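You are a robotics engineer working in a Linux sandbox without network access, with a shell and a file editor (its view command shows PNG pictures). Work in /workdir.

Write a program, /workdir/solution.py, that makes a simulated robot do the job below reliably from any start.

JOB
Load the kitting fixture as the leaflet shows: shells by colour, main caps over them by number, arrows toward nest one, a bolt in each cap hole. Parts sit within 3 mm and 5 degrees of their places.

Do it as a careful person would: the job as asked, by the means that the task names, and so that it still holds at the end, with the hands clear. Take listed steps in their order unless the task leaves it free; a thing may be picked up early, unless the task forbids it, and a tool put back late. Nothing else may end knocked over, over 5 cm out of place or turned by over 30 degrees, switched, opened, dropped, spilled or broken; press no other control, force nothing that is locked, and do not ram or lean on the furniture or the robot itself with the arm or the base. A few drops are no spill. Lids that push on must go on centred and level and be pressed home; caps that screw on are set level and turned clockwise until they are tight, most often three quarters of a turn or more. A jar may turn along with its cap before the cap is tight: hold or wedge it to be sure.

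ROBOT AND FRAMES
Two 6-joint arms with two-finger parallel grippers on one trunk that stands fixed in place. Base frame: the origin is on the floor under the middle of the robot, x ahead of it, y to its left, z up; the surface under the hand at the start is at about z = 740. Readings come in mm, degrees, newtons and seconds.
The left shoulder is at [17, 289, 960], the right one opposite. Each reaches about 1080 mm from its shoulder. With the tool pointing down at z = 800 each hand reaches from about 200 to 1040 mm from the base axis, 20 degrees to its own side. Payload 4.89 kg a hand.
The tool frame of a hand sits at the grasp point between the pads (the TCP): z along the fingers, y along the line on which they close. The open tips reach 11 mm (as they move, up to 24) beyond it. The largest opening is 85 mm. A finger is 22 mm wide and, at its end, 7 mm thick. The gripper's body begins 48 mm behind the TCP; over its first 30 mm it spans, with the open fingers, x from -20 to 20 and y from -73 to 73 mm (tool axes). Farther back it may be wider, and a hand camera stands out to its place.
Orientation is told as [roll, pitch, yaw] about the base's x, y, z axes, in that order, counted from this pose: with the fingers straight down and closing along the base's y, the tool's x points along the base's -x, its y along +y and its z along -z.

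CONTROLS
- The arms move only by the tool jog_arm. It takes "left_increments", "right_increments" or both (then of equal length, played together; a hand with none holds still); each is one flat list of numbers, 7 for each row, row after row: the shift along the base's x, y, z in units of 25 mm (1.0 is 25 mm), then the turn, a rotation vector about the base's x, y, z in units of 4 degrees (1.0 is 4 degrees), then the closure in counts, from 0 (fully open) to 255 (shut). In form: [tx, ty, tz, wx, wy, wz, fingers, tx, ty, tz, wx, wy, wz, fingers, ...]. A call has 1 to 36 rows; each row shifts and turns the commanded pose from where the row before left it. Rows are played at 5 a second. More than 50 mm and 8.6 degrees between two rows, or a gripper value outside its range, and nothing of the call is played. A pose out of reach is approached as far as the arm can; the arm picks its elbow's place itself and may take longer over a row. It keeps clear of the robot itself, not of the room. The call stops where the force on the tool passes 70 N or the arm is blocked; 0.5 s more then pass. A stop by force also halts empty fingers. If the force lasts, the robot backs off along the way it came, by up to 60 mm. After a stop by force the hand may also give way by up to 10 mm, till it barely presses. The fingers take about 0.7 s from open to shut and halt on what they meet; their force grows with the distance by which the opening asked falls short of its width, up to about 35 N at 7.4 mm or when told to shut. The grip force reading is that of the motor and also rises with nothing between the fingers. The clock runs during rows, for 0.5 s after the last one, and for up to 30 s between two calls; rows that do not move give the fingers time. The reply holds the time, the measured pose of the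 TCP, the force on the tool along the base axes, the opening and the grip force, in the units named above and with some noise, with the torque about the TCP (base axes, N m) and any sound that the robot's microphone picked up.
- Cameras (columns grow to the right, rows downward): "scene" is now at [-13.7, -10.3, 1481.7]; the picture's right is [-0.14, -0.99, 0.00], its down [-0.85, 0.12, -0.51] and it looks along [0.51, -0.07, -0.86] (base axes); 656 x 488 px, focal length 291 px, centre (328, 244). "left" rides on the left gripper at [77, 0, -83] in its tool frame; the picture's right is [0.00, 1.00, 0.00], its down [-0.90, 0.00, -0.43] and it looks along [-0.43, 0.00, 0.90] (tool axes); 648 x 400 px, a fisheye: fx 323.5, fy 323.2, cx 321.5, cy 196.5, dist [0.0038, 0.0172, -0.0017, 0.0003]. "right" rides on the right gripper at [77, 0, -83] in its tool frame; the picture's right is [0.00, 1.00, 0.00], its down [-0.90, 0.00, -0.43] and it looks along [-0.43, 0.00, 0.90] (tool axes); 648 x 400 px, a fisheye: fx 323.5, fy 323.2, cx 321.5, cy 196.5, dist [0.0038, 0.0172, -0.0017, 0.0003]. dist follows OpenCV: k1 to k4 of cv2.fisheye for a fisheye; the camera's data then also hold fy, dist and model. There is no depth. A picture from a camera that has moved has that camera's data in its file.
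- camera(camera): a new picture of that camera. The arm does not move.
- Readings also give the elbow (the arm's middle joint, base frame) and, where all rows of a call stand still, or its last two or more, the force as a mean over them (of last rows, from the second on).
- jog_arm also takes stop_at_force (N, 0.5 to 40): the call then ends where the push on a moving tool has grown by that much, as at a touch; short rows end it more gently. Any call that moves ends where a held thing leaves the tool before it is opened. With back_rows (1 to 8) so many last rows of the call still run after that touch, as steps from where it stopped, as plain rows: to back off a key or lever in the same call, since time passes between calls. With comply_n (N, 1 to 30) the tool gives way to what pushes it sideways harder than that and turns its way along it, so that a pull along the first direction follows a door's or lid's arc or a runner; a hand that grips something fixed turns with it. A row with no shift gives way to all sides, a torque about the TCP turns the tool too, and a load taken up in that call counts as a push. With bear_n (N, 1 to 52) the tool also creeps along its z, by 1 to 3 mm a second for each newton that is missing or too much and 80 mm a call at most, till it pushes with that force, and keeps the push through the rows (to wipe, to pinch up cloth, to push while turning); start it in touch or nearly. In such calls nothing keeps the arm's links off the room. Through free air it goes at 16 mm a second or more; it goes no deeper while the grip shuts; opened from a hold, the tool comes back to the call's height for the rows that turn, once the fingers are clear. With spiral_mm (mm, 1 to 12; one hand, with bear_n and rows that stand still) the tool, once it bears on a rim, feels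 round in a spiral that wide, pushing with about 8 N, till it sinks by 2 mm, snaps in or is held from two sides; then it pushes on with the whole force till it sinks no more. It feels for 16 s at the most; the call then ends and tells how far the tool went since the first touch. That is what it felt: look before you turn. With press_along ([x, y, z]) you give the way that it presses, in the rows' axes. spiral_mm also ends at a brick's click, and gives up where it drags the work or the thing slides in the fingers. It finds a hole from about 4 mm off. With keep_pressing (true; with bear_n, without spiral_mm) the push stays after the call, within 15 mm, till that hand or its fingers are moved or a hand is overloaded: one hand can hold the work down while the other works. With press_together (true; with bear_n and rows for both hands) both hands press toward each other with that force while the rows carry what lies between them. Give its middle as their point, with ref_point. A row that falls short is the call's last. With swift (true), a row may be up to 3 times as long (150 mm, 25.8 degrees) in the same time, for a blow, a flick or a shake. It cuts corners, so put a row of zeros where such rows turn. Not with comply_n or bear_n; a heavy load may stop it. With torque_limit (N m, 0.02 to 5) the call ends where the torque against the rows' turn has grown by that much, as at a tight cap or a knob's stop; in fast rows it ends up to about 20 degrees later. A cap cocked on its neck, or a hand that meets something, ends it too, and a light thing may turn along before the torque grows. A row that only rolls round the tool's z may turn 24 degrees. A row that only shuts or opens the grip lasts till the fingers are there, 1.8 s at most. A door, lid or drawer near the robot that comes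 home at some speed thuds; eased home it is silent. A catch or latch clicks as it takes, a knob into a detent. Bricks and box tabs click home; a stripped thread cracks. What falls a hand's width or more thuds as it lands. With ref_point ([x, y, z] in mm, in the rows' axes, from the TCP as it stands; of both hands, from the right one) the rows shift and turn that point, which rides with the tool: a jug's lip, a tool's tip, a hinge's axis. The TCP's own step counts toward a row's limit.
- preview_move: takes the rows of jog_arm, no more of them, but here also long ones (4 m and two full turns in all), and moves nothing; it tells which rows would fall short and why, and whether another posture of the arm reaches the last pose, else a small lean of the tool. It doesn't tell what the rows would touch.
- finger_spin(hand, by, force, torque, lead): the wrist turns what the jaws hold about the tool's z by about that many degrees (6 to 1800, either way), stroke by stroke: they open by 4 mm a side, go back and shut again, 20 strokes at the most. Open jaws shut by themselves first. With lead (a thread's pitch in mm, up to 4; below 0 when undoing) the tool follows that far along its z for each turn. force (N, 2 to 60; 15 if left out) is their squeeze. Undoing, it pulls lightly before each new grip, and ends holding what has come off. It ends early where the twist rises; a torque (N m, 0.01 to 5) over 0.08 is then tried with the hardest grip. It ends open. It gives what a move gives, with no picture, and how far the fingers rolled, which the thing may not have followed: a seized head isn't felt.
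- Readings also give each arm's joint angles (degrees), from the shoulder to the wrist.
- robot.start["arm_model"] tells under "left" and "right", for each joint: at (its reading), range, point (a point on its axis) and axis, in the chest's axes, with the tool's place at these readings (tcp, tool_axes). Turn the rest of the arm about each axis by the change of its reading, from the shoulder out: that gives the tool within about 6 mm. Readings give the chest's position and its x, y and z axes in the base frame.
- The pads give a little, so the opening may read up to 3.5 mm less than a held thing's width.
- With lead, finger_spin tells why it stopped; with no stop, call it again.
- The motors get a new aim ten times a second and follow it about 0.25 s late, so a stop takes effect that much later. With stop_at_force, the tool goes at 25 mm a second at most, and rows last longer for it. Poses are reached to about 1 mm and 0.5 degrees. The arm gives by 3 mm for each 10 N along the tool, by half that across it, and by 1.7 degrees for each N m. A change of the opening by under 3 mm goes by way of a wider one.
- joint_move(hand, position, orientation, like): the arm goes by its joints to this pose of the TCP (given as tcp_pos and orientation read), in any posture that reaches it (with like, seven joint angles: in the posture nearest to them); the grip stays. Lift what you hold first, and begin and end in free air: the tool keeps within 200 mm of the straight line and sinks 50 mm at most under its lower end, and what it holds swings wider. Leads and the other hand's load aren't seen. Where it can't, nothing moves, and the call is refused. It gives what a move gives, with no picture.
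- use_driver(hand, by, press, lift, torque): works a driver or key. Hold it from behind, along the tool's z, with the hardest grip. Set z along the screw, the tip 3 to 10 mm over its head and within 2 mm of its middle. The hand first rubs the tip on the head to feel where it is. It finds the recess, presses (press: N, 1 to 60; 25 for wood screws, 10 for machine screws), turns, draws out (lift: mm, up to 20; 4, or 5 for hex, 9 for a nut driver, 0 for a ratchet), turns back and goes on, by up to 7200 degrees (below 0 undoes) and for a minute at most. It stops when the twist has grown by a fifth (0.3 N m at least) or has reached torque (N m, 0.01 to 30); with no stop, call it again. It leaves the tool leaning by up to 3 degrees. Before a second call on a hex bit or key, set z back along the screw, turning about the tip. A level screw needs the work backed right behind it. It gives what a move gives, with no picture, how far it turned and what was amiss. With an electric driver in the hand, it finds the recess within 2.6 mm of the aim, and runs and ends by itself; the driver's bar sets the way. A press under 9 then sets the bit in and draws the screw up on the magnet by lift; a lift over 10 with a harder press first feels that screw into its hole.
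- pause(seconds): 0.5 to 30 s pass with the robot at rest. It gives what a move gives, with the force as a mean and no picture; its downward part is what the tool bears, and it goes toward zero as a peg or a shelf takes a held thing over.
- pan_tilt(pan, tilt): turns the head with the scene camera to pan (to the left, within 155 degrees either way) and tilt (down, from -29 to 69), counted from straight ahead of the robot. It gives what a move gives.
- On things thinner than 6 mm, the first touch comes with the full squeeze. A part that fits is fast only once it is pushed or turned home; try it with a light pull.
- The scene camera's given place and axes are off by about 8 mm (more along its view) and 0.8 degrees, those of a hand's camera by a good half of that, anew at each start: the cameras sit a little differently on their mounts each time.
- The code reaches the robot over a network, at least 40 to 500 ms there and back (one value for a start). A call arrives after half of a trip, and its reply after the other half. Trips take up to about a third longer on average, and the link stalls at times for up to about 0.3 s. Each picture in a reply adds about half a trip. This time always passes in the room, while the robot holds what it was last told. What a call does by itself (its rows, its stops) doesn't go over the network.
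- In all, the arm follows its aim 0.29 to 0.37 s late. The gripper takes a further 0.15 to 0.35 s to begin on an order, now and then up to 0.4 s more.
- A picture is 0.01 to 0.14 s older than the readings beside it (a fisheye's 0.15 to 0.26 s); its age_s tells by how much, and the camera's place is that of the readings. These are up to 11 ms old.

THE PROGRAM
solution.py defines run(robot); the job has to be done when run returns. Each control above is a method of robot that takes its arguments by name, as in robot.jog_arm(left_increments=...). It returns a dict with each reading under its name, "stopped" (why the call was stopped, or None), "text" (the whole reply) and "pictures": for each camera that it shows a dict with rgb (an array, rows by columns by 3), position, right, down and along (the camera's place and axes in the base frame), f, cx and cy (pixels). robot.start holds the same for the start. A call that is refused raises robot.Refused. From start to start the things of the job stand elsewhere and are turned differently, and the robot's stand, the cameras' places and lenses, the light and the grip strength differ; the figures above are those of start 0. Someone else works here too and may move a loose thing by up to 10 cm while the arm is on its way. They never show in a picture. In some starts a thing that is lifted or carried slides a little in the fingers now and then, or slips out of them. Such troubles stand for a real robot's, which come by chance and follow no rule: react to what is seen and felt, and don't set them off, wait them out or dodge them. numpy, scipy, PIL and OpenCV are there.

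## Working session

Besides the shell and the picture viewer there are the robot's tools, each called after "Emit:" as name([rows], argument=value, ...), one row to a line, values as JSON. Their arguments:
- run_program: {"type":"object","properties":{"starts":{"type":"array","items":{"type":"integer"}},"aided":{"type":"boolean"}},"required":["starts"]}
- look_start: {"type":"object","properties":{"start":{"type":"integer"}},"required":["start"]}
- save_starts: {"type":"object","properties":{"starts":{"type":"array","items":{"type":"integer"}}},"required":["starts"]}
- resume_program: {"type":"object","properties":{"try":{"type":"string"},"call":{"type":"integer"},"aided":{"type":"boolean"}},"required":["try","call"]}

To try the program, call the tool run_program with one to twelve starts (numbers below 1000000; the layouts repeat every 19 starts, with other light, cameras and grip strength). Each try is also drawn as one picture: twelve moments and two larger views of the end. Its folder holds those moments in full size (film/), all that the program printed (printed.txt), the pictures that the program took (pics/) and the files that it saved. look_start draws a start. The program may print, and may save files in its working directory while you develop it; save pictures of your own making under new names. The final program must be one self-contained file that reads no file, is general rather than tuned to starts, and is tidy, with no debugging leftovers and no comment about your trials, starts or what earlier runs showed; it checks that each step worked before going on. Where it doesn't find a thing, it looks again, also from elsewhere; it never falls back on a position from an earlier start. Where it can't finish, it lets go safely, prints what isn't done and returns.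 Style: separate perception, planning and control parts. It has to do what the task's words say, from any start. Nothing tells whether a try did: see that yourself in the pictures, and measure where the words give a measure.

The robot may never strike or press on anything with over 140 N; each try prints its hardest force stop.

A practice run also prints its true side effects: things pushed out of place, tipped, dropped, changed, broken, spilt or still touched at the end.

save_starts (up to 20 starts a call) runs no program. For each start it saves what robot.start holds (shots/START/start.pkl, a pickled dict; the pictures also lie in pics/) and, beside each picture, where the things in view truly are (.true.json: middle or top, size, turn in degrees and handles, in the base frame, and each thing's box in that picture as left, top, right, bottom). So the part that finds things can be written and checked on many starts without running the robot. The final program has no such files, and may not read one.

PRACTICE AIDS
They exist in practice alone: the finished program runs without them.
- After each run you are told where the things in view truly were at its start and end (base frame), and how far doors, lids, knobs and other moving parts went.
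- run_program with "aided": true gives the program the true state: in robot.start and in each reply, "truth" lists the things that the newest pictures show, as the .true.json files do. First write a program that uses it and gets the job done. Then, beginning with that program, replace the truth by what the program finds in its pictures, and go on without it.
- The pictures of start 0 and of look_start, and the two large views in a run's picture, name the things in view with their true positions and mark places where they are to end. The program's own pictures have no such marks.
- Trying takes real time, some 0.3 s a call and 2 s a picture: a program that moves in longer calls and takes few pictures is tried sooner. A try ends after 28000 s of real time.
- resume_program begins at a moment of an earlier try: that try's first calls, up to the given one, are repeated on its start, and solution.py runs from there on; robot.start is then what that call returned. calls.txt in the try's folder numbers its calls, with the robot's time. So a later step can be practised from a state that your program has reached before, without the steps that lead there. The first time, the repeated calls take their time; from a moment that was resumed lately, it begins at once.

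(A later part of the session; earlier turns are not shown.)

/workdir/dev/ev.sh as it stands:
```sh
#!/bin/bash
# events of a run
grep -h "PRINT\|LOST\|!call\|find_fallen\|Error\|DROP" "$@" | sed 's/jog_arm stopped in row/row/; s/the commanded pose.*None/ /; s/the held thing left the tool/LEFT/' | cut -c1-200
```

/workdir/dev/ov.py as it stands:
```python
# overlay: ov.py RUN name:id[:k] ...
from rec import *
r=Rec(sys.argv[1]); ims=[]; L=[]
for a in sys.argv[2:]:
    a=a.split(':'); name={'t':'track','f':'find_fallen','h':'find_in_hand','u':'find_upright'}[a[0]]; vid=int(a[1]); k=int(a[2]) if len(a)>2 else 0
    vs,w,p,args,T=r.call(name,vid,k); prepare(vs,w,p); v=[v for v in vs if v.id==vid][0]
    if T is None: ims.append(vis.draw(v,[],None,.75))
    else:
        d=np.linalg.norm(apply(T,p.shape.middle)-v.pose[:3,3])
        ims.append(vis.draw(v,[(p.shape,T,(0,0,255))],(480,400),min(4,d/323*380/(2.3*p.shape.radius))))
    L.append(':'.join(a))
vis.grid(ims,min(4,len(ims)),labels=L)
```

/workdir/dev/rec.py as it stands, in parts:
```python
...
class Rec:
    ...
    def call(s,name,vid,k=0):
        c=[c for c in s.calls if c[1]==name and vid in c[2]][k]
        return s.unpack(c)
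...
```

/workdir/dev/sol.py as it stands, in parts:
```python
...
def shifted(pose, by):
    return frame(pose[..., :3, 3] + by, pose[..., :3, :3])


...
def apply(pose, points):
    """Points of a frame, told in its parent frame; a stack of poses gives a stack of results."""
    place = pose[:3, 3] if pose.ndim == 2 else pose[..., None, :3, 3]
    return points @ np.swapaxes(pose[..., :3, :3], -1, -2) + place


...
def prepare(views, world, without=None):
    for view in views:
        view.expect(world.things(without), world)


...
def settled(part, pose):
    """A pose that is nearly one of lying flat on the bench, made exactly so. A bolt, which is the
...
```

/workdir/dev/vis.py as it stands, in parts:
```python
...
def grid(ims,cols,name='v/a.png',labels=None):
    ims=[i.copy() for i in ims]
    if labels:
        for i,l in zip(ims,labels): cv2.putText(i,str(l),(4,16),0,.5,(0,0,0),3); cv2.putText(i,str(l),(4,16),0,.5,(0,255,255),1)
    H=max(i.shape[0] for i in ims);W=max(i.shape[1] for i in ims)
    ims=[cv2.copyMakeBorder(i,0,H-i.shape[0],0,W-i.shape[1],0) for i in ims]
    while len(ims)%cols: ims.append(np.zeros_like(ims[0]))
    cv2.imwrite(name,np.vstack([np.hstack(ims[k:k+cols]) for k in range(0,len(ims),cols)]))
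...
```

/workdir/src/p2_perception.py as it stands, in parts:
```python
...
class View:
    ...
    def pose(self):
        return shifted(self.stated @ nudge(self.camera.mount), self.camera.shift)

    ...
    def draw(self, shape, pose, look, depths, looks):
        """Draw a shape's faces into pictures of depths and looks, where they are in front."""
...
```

View /workdir/v/a.png

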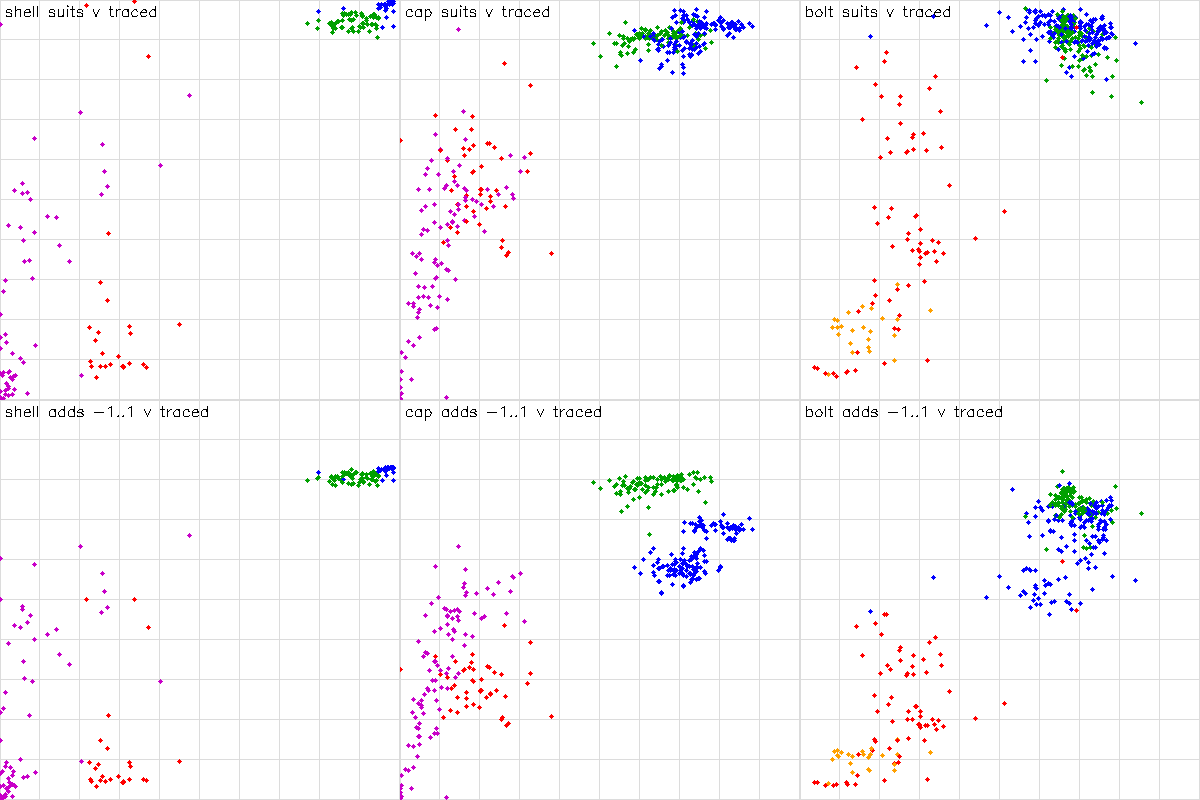

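```bash
cd /workdir; for s in 1 2 4 6 7 8; do ls -l --time-style=full-iso runs/014_start$s/ | awk '{print $7,$9}' | tr '\n' ' '; echo; tail -2 runs/014_start$s/printed.txt; done; grep -h find_upright runs/014_start*/log.txt | sed 's/.*\] s/s/' | awk '{print $3}' | sort | uniq -c | head -8; du -sh runs; df -h . | tail -1; bash dev/ev.sh runs/014_start8/log.txt | tail -12
```

```text
  00:00:00.000000000 calls.txt 00:59:01.277805155 film 00:00:00.000000000 film.png 00:58:13.089807320 log.txt 00:58:08.195057961 pics 00:58:13.089807320 printed.txt 00:58:13.089807320 rec.pkl 00:36:53.563162121 solution.py 
The fixture is loaded.
clock 1055.5 calls 554 pics 139 cpu 135
  00:00:00.000000000 calls.txt 00:56:45.837811238 film 00:00:00.000000000 film.png 00:55:57.977813387 log.txt 00:55:53.588792393 pics 00:55:57.977813387 printed.txt 00:55:57.977813387 rec.pkl 00:36:53.042221698 solution.py 
The fixture is loaded.
clock 857.0 calls 519 pics 131 cpu 123
  00:00:00.000000000 calls.txt 00:59:46.409803129 film 00:00:00.000000000 film.png 00:58:53.417805508 log.txt 00:58:48.667698725 pics 00:58:53.417805508 printed.txt 00:58:53.417805508 rec.pkl 00:36:04.992827369 solution.py 
The fixture is loaded.
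clock 1074.0 calls 610 pics 149 cpu 153
  00:00:00.000000000 calls.txt 00:58:36.489806269 film 00:00:00.000000000 film.png 00:57:44.857808587 log.txt 00:57:40.048141757 pics 00:57:44.857808587 printed.txt 00:57:44.857808587 rec.pkl 00:36:03.712268400 solution.py 
The fixture is loaded.
clock 1012.5 calls 595 pics 143 cpu 148
  00:00:00.000000000 calls.txt 01:16:43.205757465 film 00:00:00.000000000 film.png 01:15:03.037761964 log.txt 01:14:59.183806219 pics 01:15:03.041761964 printed.txt 01:15:03.041761964 rec.pkl 00:36:05.113428135 solution.py 
Not in place: cap 5, bolt, bolt
clock 1943.8 calls 1049 pics 268 cpu 309
  00:00:00.000000000 calls.txt 01:06:54.933783884 film 00:00:00.000000000 film.png 01:05:46.809786943 log.txt 01:05:42.472164216 pics 01:05:46.809786943 printed.txt 01:05:46.809786943 rec.pkl 00:36:03.887602455 solution.py 
The fixture is loaded.
clock 1442.5 calls 786 pics 192 cpu 220
      1 e0.72
      4 e0.73
      3 e0.74
     10 e0.75
      6 e0.76
      4 e0.77
      2 e0.78
      1 e0.81
1.5G	runs
/dev/vda        252G  3.0G   79G   4% /
1073.0 PRINT bolt: no way to grip it was found
1103.6    find_fallen bolt [147, 148, 149] [492.8  -0.3 774.1   0.5  -0.5  -0.1] s0.82 a0.16 e0.69 n3807  TRUE d=[0.4 0.3 0.6] yaw=59.0 tilt=0 3.5s
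1130.0    find_fallen bolt [150, 151, 152] [492.5  -0.6 774.2   0.3  -0.3   0. ] s0.89 a0.03 e0.62 n8270  TRUE d=[0.3 0.2 0.7] yaw=59.0 tilt=0 2.8s
1130.0    LOST bolt in confirm [491.5  92.  820.9]
1159.3    find_fallen bolt [153, 154, 155] [480.9  72.4 808.7  36.3  93.8  33.6] s0.97 a0.11 e0.33 n2451   2.5s
1187.5    find_fallen bolt [156, 157, 158] [491.9  91.7 774.5  -0.3  -0.4   0.5] s0.82 a0.12 e0.65 n10588  TRUE d=[ 0.5 -0.1  1. ] yaw=42.0 tilt=0 2.1s
1251.9    !call 682 row 7 (right hand): LEFT;   [] [574.1, 203.5, 931.8] F [0.2, -0.5, -0.2] gap 0.1
1254.3 PRINT bolt: it slipped out of the fingers
1254.3    LOST bolt in note_drop [575.2 203.8 883.9]
1275.0    find_fallen bolt [166, 167, 168] [582.3 211.6 779.6  -2.  -27.7 164.2] s0.84 a0.16 e0.55 n4531  TRUE d=[ 2.4 11.8  3.5] yaw=-21.0 tilt=0 2.9s
1300.5    find_fallen bolt [169, 170, 171] [581.4 210.9 781.5  17.4  11.4 -83.9] s0.81 a0.18 e0.40 n9447  TRUE d=[ 1.9 10.9  5.5] yaw=-21.0 tilt=0 2.6s
1442.5 PRINT The fixture is loaded.
```

```bash
cd /workdir; awk '$1>1235 && $1<1360' runs/014_start8/log.txt | cut -c1-190 | grep -v "settle"; python dev/ov.py 014_start8 f:166 f:167 f:168 f:169 f:170 f:171
```

```text
1236.8    track bolt [163] [492.1 -96.1 774.   -2.   -0.3 -28.7] s0.94 a0.01 e0.60 n2271 d [ 0.7 -1.2 -0.  -2.   0.2  1.3] TRUE d=[ 1.2 -1.5  0.5] yaw=24.0 tilt=0 0.1s
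1236.8 transfer bolt call 673 ('right', '[577.1 185.8 869.2   0.3  30. ]', 18, 38) 2.5s
1244.3    track bolt [164] [578.1 186.1 774.4   0.   -0.7  -0.1] s0.92 a0.35 e0.75 n2448 d [ 0.3  0.5 -0.   0.3 -0.6 -0.1] TRUE d=[0.5 0.1 0.9] yaw=-30.0 tilt=0 0.2s
1248.9    feel [ 0.  -0.9 -0.4] F [0.4, 0.2, 0.2]
1248.9    track bolt [165] [577.9 186.6 774.5   0.2  -0.6  -0. ] s0.96 a0.58 e0.68 n5511 d [-0.1  0.3  0.   0.2  0.2 -0. ] TRUE d=[0.5 0.4 1. ] yaw=-30.0 tilt=0 0.2s
1251.9    close 18 20.1 misreading [0. 0. 0. 0. 0. 0.] 21.0 call 680
1251.9    release [ -43.  -186.5   34.     0.     0.   -30. ] tool [ 491.7 -186.8  868.2    0.1   -0. ] fall 0.0 n 99 0.3s
1251.9    !call 682 jog_arm stopped in row 7 (right hand): the held thing left the tool; the commanded pose  None [] [574.1, 203.5, 931.8] F [0.2, -0.5, -0.2] gap 0.1
1254.3 PRINT bolt: it slipped out of the fingers
1254.3    LOST bolt in note_drop [575.2 203.8 883.9]
1275.0    find_fallen bolt [166, 167, 168] [582.3 211.6 779.6  -2.  -27.7 164.2] s0.84 a0.16 e0.55 n4531  TRUE d=[ 2.4 11.8  3.5] yaw=-21.0 tilt=0 2.9s
1300.5    find_fallen bolt [169, 170, 171] [581.4 210.9 781.5  17.4  11.4 -83.9] s0.81 a0.18 e0.40 n9447  TRUE d=[ 1.9 10.9  5.5] yaw=-21.0 tilt=0 2.6s
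1300.5    track cap 1 [169, 170, 171] [535.3 184.7 775.3  -0.5  -0.6   0. ] s0.90 a0.22 e0.74 n38471 d [ 0.4  1.4  0.1  2.9 -0.9 -0.1] TRUE d=[ 1.  -0.1  1.2] yaw=-90.0 tilt=0 0.2s
1300.5    track cap 2 [169, 170, 171] [535.5  93.4 775.2   0.6  -0.4  -0.3] s0.92 a0.23 e0.71 n30858 d [ 0.1  1.   0.2  1.7 -0.4  0.1] TRUE d=[0.3 0.1 1.2] yaw=-90.0 tilt=0 0.3s
1300.5    track bolt [169, 170, 171] [579.1  90.9 774.7  -0.5  -0.2   0. ] s0.89 a0.18 e0.69 n5716 d [-0.5 -0.   0.1 -0.9  0.2  0. ] TRUE d=[-0.1  0.3  1.2] yaw=-42.0 tilt=0 0.4s
1300.5 transfer bolt call 705 ('right', '[576.4 180.5 871.1  19.   80.8]', 18, 38) 2.6s
1310.4    track bolt [172] [580.4 208.4 781.1  14.8  13.3 -99.3] s0.93 a0.57 e0.65 n2552 d [-0.5 -1.4 -0.  -1.3  0.8 -0.8] TRUE d=[1.4 9.5 5.5] yaw=-21.0 tilt=0 0.1s
1316.5    feel [-0.1 -0.8  0.7] F [-0.1, -0.6, -0.6]
1316.5    track bolt [173] [580.3 206.8 781.   15.5  13.5 -98.6] s0.92 a0.55 e0.53 n5534 d [-0.3 -1.9 -0.2  0.5  0.2 -1.4] TRUE d=[1.2 7.6 5.2] yaw=-21.0 tilt=0 0.1s
1319.3    close 18 20.2 misreading [0. 0. 0. 0. 0. 0.] 20.8 call 713
1319.3    release [ 42.2 185.4  34.    0.    0.  180. ] tool [579.4 185.1 869.2   0.3  -0.5] fall 0.0 n 35 0.2s
1321.4    find_in_hand bolt [174] [576.4 187.6 837.1   0.7   0.6 -98.5] s0.97 a0.62 e0.80 n6158 slide [-6.6 -0.3  4.8  0.6 17.2 -0.1] TRUE d=[0.3 0.9 0.6] yaw=-21.0 tilt=0 0.5s
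1321.4    release [ 42.2 185.4  34.    0.    0.  180. ] tool [571.6 185.4 871.9  16.9  -0.6] fall 0.0 n 36 0.2s
1326.0    find_in_hand bolt [175] [ 579.3  184.6  840.    -0.4    0.1 -179.7] s0.97 a0.11 e0.79 n6123 slide [-0.5  0.4 -0.  -0.   0.   0. ] TRUE d=[ 1.5 -0.4  0.5] yaw=-102.0 tilt=1 0.5s
1326.0    track cap 1 [175] [535.  184.8 775.2  -0.4  -0.4   0. ] s0.93 a0.43 e0.81 n9679 d [-0.2  0.1 -0.   0.   0.2 -0. ] TRUE d=[0.8 0.  1.2] yaw=-90.0 tilt=0 0.1s
1333.4    feel [ 0.5 -0.1  1.5] F [0.5, 0.1, 1.8]
1337.7    track bolt [176] [578.2 184.9 774.   -1.6   0.  179.6] s0.90 a0.44 e0.69 n2532 d [-0.2 -0.3  0.  -0.  -1.  -0.4] TRUE d=[ 1.3 -0.1  0.5] yaw=-102.0 tilt=0 0.1s
1337.7 transfer bolt call 727 ('right', '[ 530.5 -373.5  842.7    0.   -60. ]', 18, 38) 2.4s
1346.3    track bolt [177] [ 530.2 -372.5  748.     0.4    0.3    3.7] s0.89 a0.47 e0.66 n2618 d [-0.1  0.6  0.   0.4  0.3  3.7]  0.2s
1353.8    feel [-0.2  0.6 -0. ] F [-0.2, -0.3, 0.4]
1353.8    track bolt [178] [ 530.6 -373.1  748.     0.2   -0.    -2. ] s0.95 a0.55 e0.66 n5895 d [ 0.2 -0.4  0.  -0.2 -0.3 -2. ]  0.1s
1356.7    close 18 20.6 misreading [0. 0. 0. 0. 0. 0.] 20.5 call 736
1356.7    release [-43.6 185.3  34.    0.    0.   60. ] tool [491.1 185.  868.7   0.2  -0. ] fall 0.0 n 85 0.3s
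```

```bash
cd /workdir; grep -n "cap 1" runs/014_start8/log.txt | cut -c1-190 | tail -22; awk '$1>1180 && $1<1240' runs/014_start8/log.txt | cut -c1-190 | grep -v "settle"
```

```text
155: 487.2 transfer cap 1 call 298 ('left', '[416.6 309.6 787.9   0.   89.8]', 24, 44) 1.0s
156: 494.9    track cap 1 [73] [416.6 310.2 740.    0.   -0.   89.7] s0.92 a0.61 e0.69 n12550 d [-0.   0.6  0.   0.   0.  -0.1] TRUE d=[ 0.6  0.2 -0. ] yaw=0.0 tilt=0 0.1s
160: 501.2    track cap 1 [74] [416.4 310.7 740.    0.   -0.   89.8] s0.90 a0.57 e0.60 n27549 d [-0.2  0.6  0.   0.  -0.   0.1] TRUE d=[ 0.4  0.7 -0. ] yaw=0.0 tilt=0 0.1s
163: 508.6    find_in_hand cap 1 [75] [506.4 337.4 755.8  -0.1   0.8  30.9] s0.86 a0.50 e0.63 n28691 slide [-0.8 -0.7  0.3 -0.3  0.4 -0. ] TRUE d=[-0.3 -0.4  1.8] yaw=-59.0 tilt=0 0.4s
165: 512.8    find_in_hand cap 1 [76] [532.2 186.  812.8  -0.3   1.1  -0.1] s0.87 a0.27 e0.65 n28888 slide [ 0.2  0.  -0.6  0.1  0.3  0. ] TRUE d=[-1.2 -0.9  1.8] yaw=-90.0 tilt=0 0.5s
168: 522.9    track cap 1 [77] [534.7 185.5 774.4   0.7   0.    0. ] s0.95 a0.37 e0.75 n13405 d [-0.7 -0.6  0.4  0.7  0.   0.1] TRUE d=[0.7 0.1 0.3] yaw=-90.0 tilt=0 0.1s
179: 553.4    track cap 1 [81] [534.5 185.7 774.4   0.7  -0.    0. ] s0.93 a0.36 e0.83 n9396 d [-0.2  0.2  0.   0.  -0.1  0. ] TRUE d=[0.5 0.3 0.4] yaw=-90.0 tilt=0 0.1s
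273: 832.8    track cap 1 [117] [534.9 185.9 774.4   0.7   0.1   0.2] s0.96 a0.21 e0.73 n3196 d [ 0.2  0.4  0.  -0.   0.   0.2] TRUE d=[0.9 0.5 0.3] yaw=-90.0 tilt=0 0.1s
281: 891.5    track cap 1 [122, 123, 124] [534.8 185.1 774.8  -0.2  -0.1   0. ] s0.90 a0.15 e0.68 n34595 d [-0.   0.1  0.4 -0.9 -0.2 -0. ] TRUE d=[0.7 0.2 0.7] yaw=-90.0 tilt=0 0.3s
302: 982.4    track cap 1 [133, 134, 135] [534.4 183.7 774.7  -1.7   0.3   0.4] s0.84 a0.17 e0.67 n27143 d [-0.2 -0.7 -0.1 -1.5  0.4  0.4] TRUE d=[ 0.5 -0.5  0.6] yaw=-90.0 tilt=0 0.3s
326:1073.0    track cap 1 [144, 145, 146] [534.6 182.8 774.8  -2.6  -0.    0. ] s0.87 a0.25 e0.75 n31442 d [ 0.1 -0.5  0.1 -0.8 -0.3 -0.4] TRUE d=[ 0.6 -0.9  0.7] yaw=-90.0 tilt=0 0.2s
349:1187.5    track cap 1 [156, 157, 158] [534.4 181.8 775.2  -3.4   0.3   0.1] s0.81 a0.07 e0.68 n27318 d [-0.1 -0.5  0.4 -0.8  0.3  0.1] TRUE d=[ 0.6 -1.5  1.1] yaw=-90.0 tilt=0 0.3s
381:1300.5    track cap 1 [169, 170, 171] [535.3 184.7 775.3  -0.5  -0.6   0. ] s0.90 a0.22 e0.74 n38471 d [ 0.4  1.4  0.1  2.9 -0.9 -0.1] TRUE d=[ 1.  -0.1  1.2] yaw=-90.0 tilt=0 0.2s
394:1326.0    track cap 1 [175] [535.  184.8 775.2  -0.4  -0.4   0. ] s0.93 a0.43 e0.81 n9679 d [-0.2  0.1 -0.   0.   0.2 -0. ] TRUE d=[0.8 0.  1.2] yaw=-90.0 tilt=0 0.1s
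408:1368.3    track cap 1 [180] [535.  184.7 775.3  -0.4  -0.6  -0.3] s0.95 a0.17 e0.71 n2889 d [-0.2 -0.   0.   0.1  0.  -0.3] TRUE d=[ 0.7 -0.1  1.2] yaw=-90.0 tilt=0 0.1s
426:1423.0    track cap 1 [187] [534.3 184.4 775.3  -0.8   0.2   0.1] s0.90 a0.15 e0.74 n10838 d [-0.5 -0.1  0.  -0.3  0.9  0.1] TRUE d=[ 0.4 -0.2  1.2] yaw=-90.0 tilt=0 0.1s
1187.5    find_fallen bolt [156, 157, 158] [491.9  91.7 774.5  -0.3  -0.4   0.5] s0.82 a0.12 e0.65 n10588  TRUE d=[ 0.5 -0.1  1. ] yaw=42.0 tilt=0 2.1s
1187.5    track cap 1 [156, 157, 158] [534.4 181.8 775.2  -3.4   0.3   0.1] s0.81 a0.07 e0.68 n27318 d [-0.1 -0.5  0.4 -0.8  0.3  0.1] TRUE d=[ 0.6 -1.5  1.1] yaw=-90.0 tilt=0 0.3s
1187.5    track cap 2 [156, 157, 158] [535.2  91.5 775.   -1.1  -0.1  -0.4] s0.91 a0.25 e0.71 n36780 d [-0.1  0.3  0.4  0.6 -0.2  0.1] TRUE d=[ 0.2 -0.9  1. ] yaw=-90.0 tilt=0 0.3s
1187.5    track cap 3 [156, 157, 158] [535.9   1.  775.    1.1   0.2   0.1] s0.90 a0.16 e0.66 n39337 d [-0.1  0.2  0.2  0.5  0.1 -0.1] TRUE d=[0.  0.5 0.9] yaw=-90.0 tilt=0 0.3s
1187.5    track bolt [156, 157, 158] [579.8  91.7 774.7   0.4  -0.4  -0.9] s0.95 a0.31 e0.74 n8809 d [ 0.1  0.4  0.2  0.7 -0.3 -0.9] TRUE d=[0.4 0.4 1.1] yaw=-42.0 tilt=0 0.4s
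1187.5    track bolt [156, 157, 158] [491.7 185.8 774.8   0.6  -0.   -0.6] s0.89 a0.39 e0.72 n3777 d [-0.3 -0.1  0.3 -0.1  0.1 -0.6] TRUE d=[0.6 0.3 1.3] yaw=54.0 tilt=0 0.4s
1187.5    track bolt [156, 157, 158] [492.7  -0.5 774.6   0.2  -0.3  -0.1] s0.90 a0.26 e0.67 n8685 d [ 0.2  0.1  0.4 -0.1 -0.  -0.1] TRUE d=[0.4 0.4 1.1] yaw=59.0 tilt=0 0.4s
1187.5 transfer bolt call 649 ('right', '[491.6 184.8 869.5   0.6  30. ]', 18, 38) 2.4s
1203.5    track bolt [159] [492.3 185.1 774.8   0.3  -0.6  -4.1] s0.94 a0.16 e0.72 n2407 d [ 0.1 -0.4 -0.  -0.3 -0.5 -4.1] TRUE d=[ 0.8 -0.1  1.3] yaw=54.0 tilt=0 0.1s
1209.5    feel [ 0.6  1.5 -0.6] F [0.0, -0.1, -0.6]
1209.5    track bolt [160] [492.2 185.1 774.8  -0.1  -0.6   2.1] s0.95 a0.49 e0.67 n5607 d [-0.   0.3 -0.  -0.4  0.   2.1] TRUE d=[0.7 0.1 1.3] yaw=54.0 tilt=0 0.2s
1212.7    close 18 21.0 misreading [0. 0. 0. 0. 0. 0.] 20.6 call 657
1212.7    release [-43.7 -93.1  34.    0.    0.  -30. ] tool [492.6 -93.4 868.1   0.2  -0. ] fall 0.0 n 50 0.2s
1217.6    find_in_hand bolt [161] [404.4  32.2 754.4  -0.4  -0.6 -22.5] s0.96 a0.59 e0.73 n6443 slide [-0.3  0.4  0.3  0.7 -0.2 -0.3] TRUE d=[ 1.  -0.4  0.9] yaw=31.0 tilt=1 0.6s
1217.6    release [-43.7 -93.1  34.    0.    0.  -30. ] tool [492.2 -93.8 868.4   0.7  -0.4] fall 0.0 n 24 0.3s
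1222.6    find_in_hand bolt [162] [492.2 -93.2 836.   -0.4   0.4 -29.8] s0.96 a0.31 e0.65 n6447 slide [ 0.3 -0.2  0.1 -0.   0.1 -0.3] TRUE d=[0.5 0.  0.5] yaw=24.0 tilt=1 0.6s
1222.6    track cap 4 [162] [534.1 -92.  774.4   1.2   0.3   0.5] s0.96 a0.19 e0.70 n3216 d [-0.2  0.3  0.  -0.1  0.   0.4] TRUE d=[0.3 0.4 0.4] yaw=-90.0 tilt=0 0.1s
1232.7    feel [0.3 0.2 1.4] F [0.5, -0.4, 0.5]
1236.8    track bolt [163] [492.1 -96.1 774.   -2.   -0.3 -28.7] s0.94 a0.01 e0.60 n2271 d [ 0.7 -1.2 -0.  -2.   0.2  1.3] TRUE d=[ 1.2 -1.5  0.5] yaw=24.0 tilt=0 0.1s
1236.8 transfer bolt call 673 ('right', '[577.1 185.8 869.2   0.3  30. ]', 18, 38) 2.5s
```

View /workdir/v/a.png

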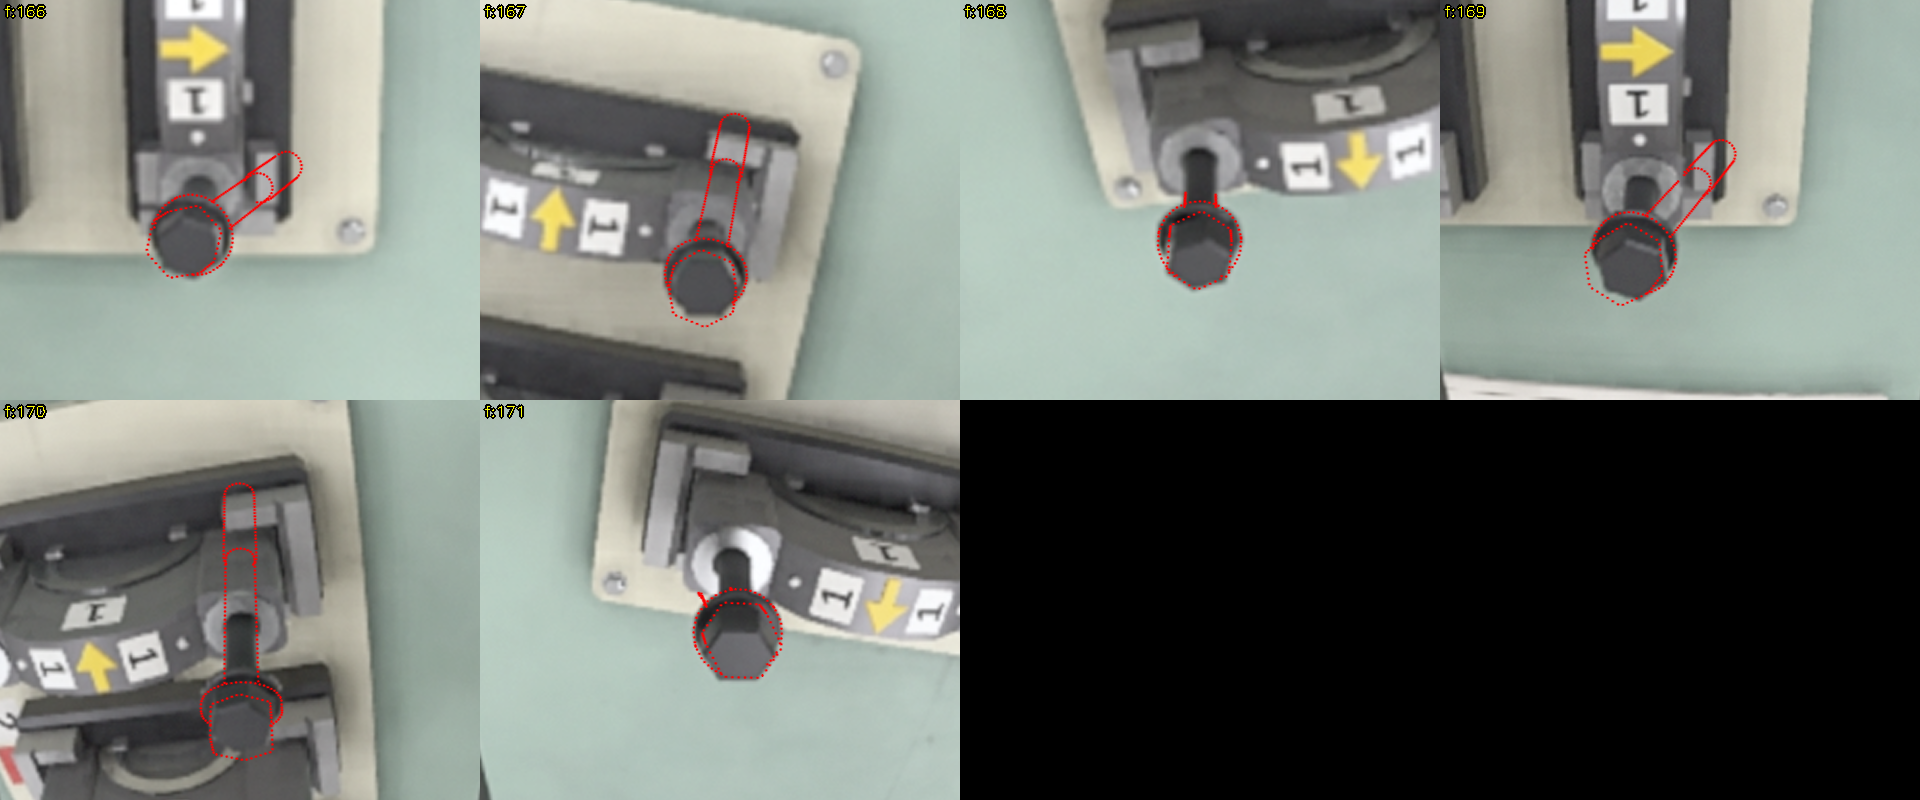

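```bash
cd /workdir; cat dev/i2.py; cat > dev/j4.py <<'E'
from rec import *
r=Rec('014_start7'); ims=[]
for name,vid in (('find_fallen',65),('find_fallen',66),('track',74),('find_in_hand',75),('find_fallen',83),('find_fallen',84)):
    vs,w,p,args,T=r.call(name,vid); prepare(vs,w,p); v=[v for v in vs if v.id==vid][0]
    if name=='find_fallen': T=settled(p,shifted(T,-1.5*Z))
    d=np.linalg.norm(apply(T,p.shape.middle)-v.pose[:3,3])
    ims.append(vis.draw(v,[(p.shape,T,(0,0,255))],(640,520),d/323*4.8))
vis.grid(ims,3)
E
python dev/j4.py
```

```text
from rec import *
data=[]
for n in ('013_start0','013_start3','013_start5'):
    r=Rec(n); k=0
    for c in r.calls:
        if c[1] not in('track','find_in_hand') or c[3]['parts'][c[4]][0]!='bolt' or len(c[2])!=1: continue
        vs,w,p,a,T=r.unpack(c); v=vs[0]
        ts=[t for t in v.truth or [] if 'bolt' in t['name']]
        ref=apply(v.tool,48*Z) if c[1]=='find_in_hand' else apply(T,46.5*Z)
        if not ts: continue
        t=min(ts,key=lambda t:np.linalg.norm(np.array(t['centre'])-ref))
        if np.linalg.norm(t['centre']-ref)>10 or t['tilt']>1: continue
        prepare(vs,w,p); m=np.array(t['centre'],float)
        if c[1]=='track': m[2]=794.5 if m[2]<800 else 820.5
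        v.suits=v.explained=None
        data.append((v,frame(m-46.5*Z),c[1],t['yaw'],n)); k+=1
        if k>=14: break
print(len(data),[(d[0].id,d[2][0]) for d in data])
names='rt zt rs rf z0 z1 rh z2 zb'.split()
P=dict(zip(names,(4.9,30,4.4,10.4,80,82.5,8.6,93,0)))
poses=[d[1] for d in data]
for it in range(6):
    sh=bolt_shape(**P)
    poses=[refine([d[0]],sh,T,np.array([.5,.5,.3,.5,.5,0]),expected=d[1]) for d,T in zip(data,poses)]
    A=[];b=[];W=[]
    for d,T in zip(data,poses):
        e=edges_of(d[0],sh,T,3); q=e.points; err=e.errors(T); rad=np.linalg.norm(q[:,:2],axis=1); z=q[:,2]; out=np.c_[q[:,:2]/rad[:,None],0*z]
        near=lambda x:np.abs(z-x)<.01
        isT=(z<P['zt']+.01)&(rad<6); isS=(rad<6)&~isT; isF=(z<P['z1']+.01)&(rad>P['rf']-.2)&(z>70); isH=(z>70)&~isF&~isS
        D=[out*isT[:,None],Z*(near(P['zt']))[:,None],out*isS[:,None],out*isF[:,None],Z*(near(P['z0']))[:,None],Z*(near(P['z1'])&isF)[:,None],out*(isH*rad/P['rh'])[:,None],Z*near(P['z2'])[:,None],Z*near(P['zb'])[:,None]]
        J=np.array([np.einsum('ij,ij->i',d[0].project(apply(T,q+.01*x))-d[0].project(apply(T,q)),e.outward)/.01 for x in D]).T
        A.append(J);b.append(err);W.append(e.weights/(1+(err/1.5)**2)**2)
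    A=np.vstack(A);b=np.concatenate(b);W=np.concatenate(W)
    H=(A.T*W)@A+np.eye(9)*1; dx=-np.linalg.solve(H,(A.T*W)@b)
    for k,x in zip(names,dx): P[k]=round(float(P[k]+1.3*x),2)
    print(P,'rms',np.sqrt(W@b**2/W.sum()).round(2),np.diag(H).round())
sh=bolt_shape(**P); ims=[]
for d,T in list(zip(data,poses))[::3][:12]:
    ims.append(vis.draw(d[0],[(sh,T,(0,0,255))],(320,560),3.3,gamma=.5))
vis.grid(ims,6)
for d,T in zip(data,poses): print(d[4][-1],d[0].id,d[2][0],(apply(T,46.5*Z)-apply(d[1],46.5*Z))@d[0].tool[:3,:3],turn_of(T[:3,:3])@d[0].tool[:3,:3],end=' | ')
```

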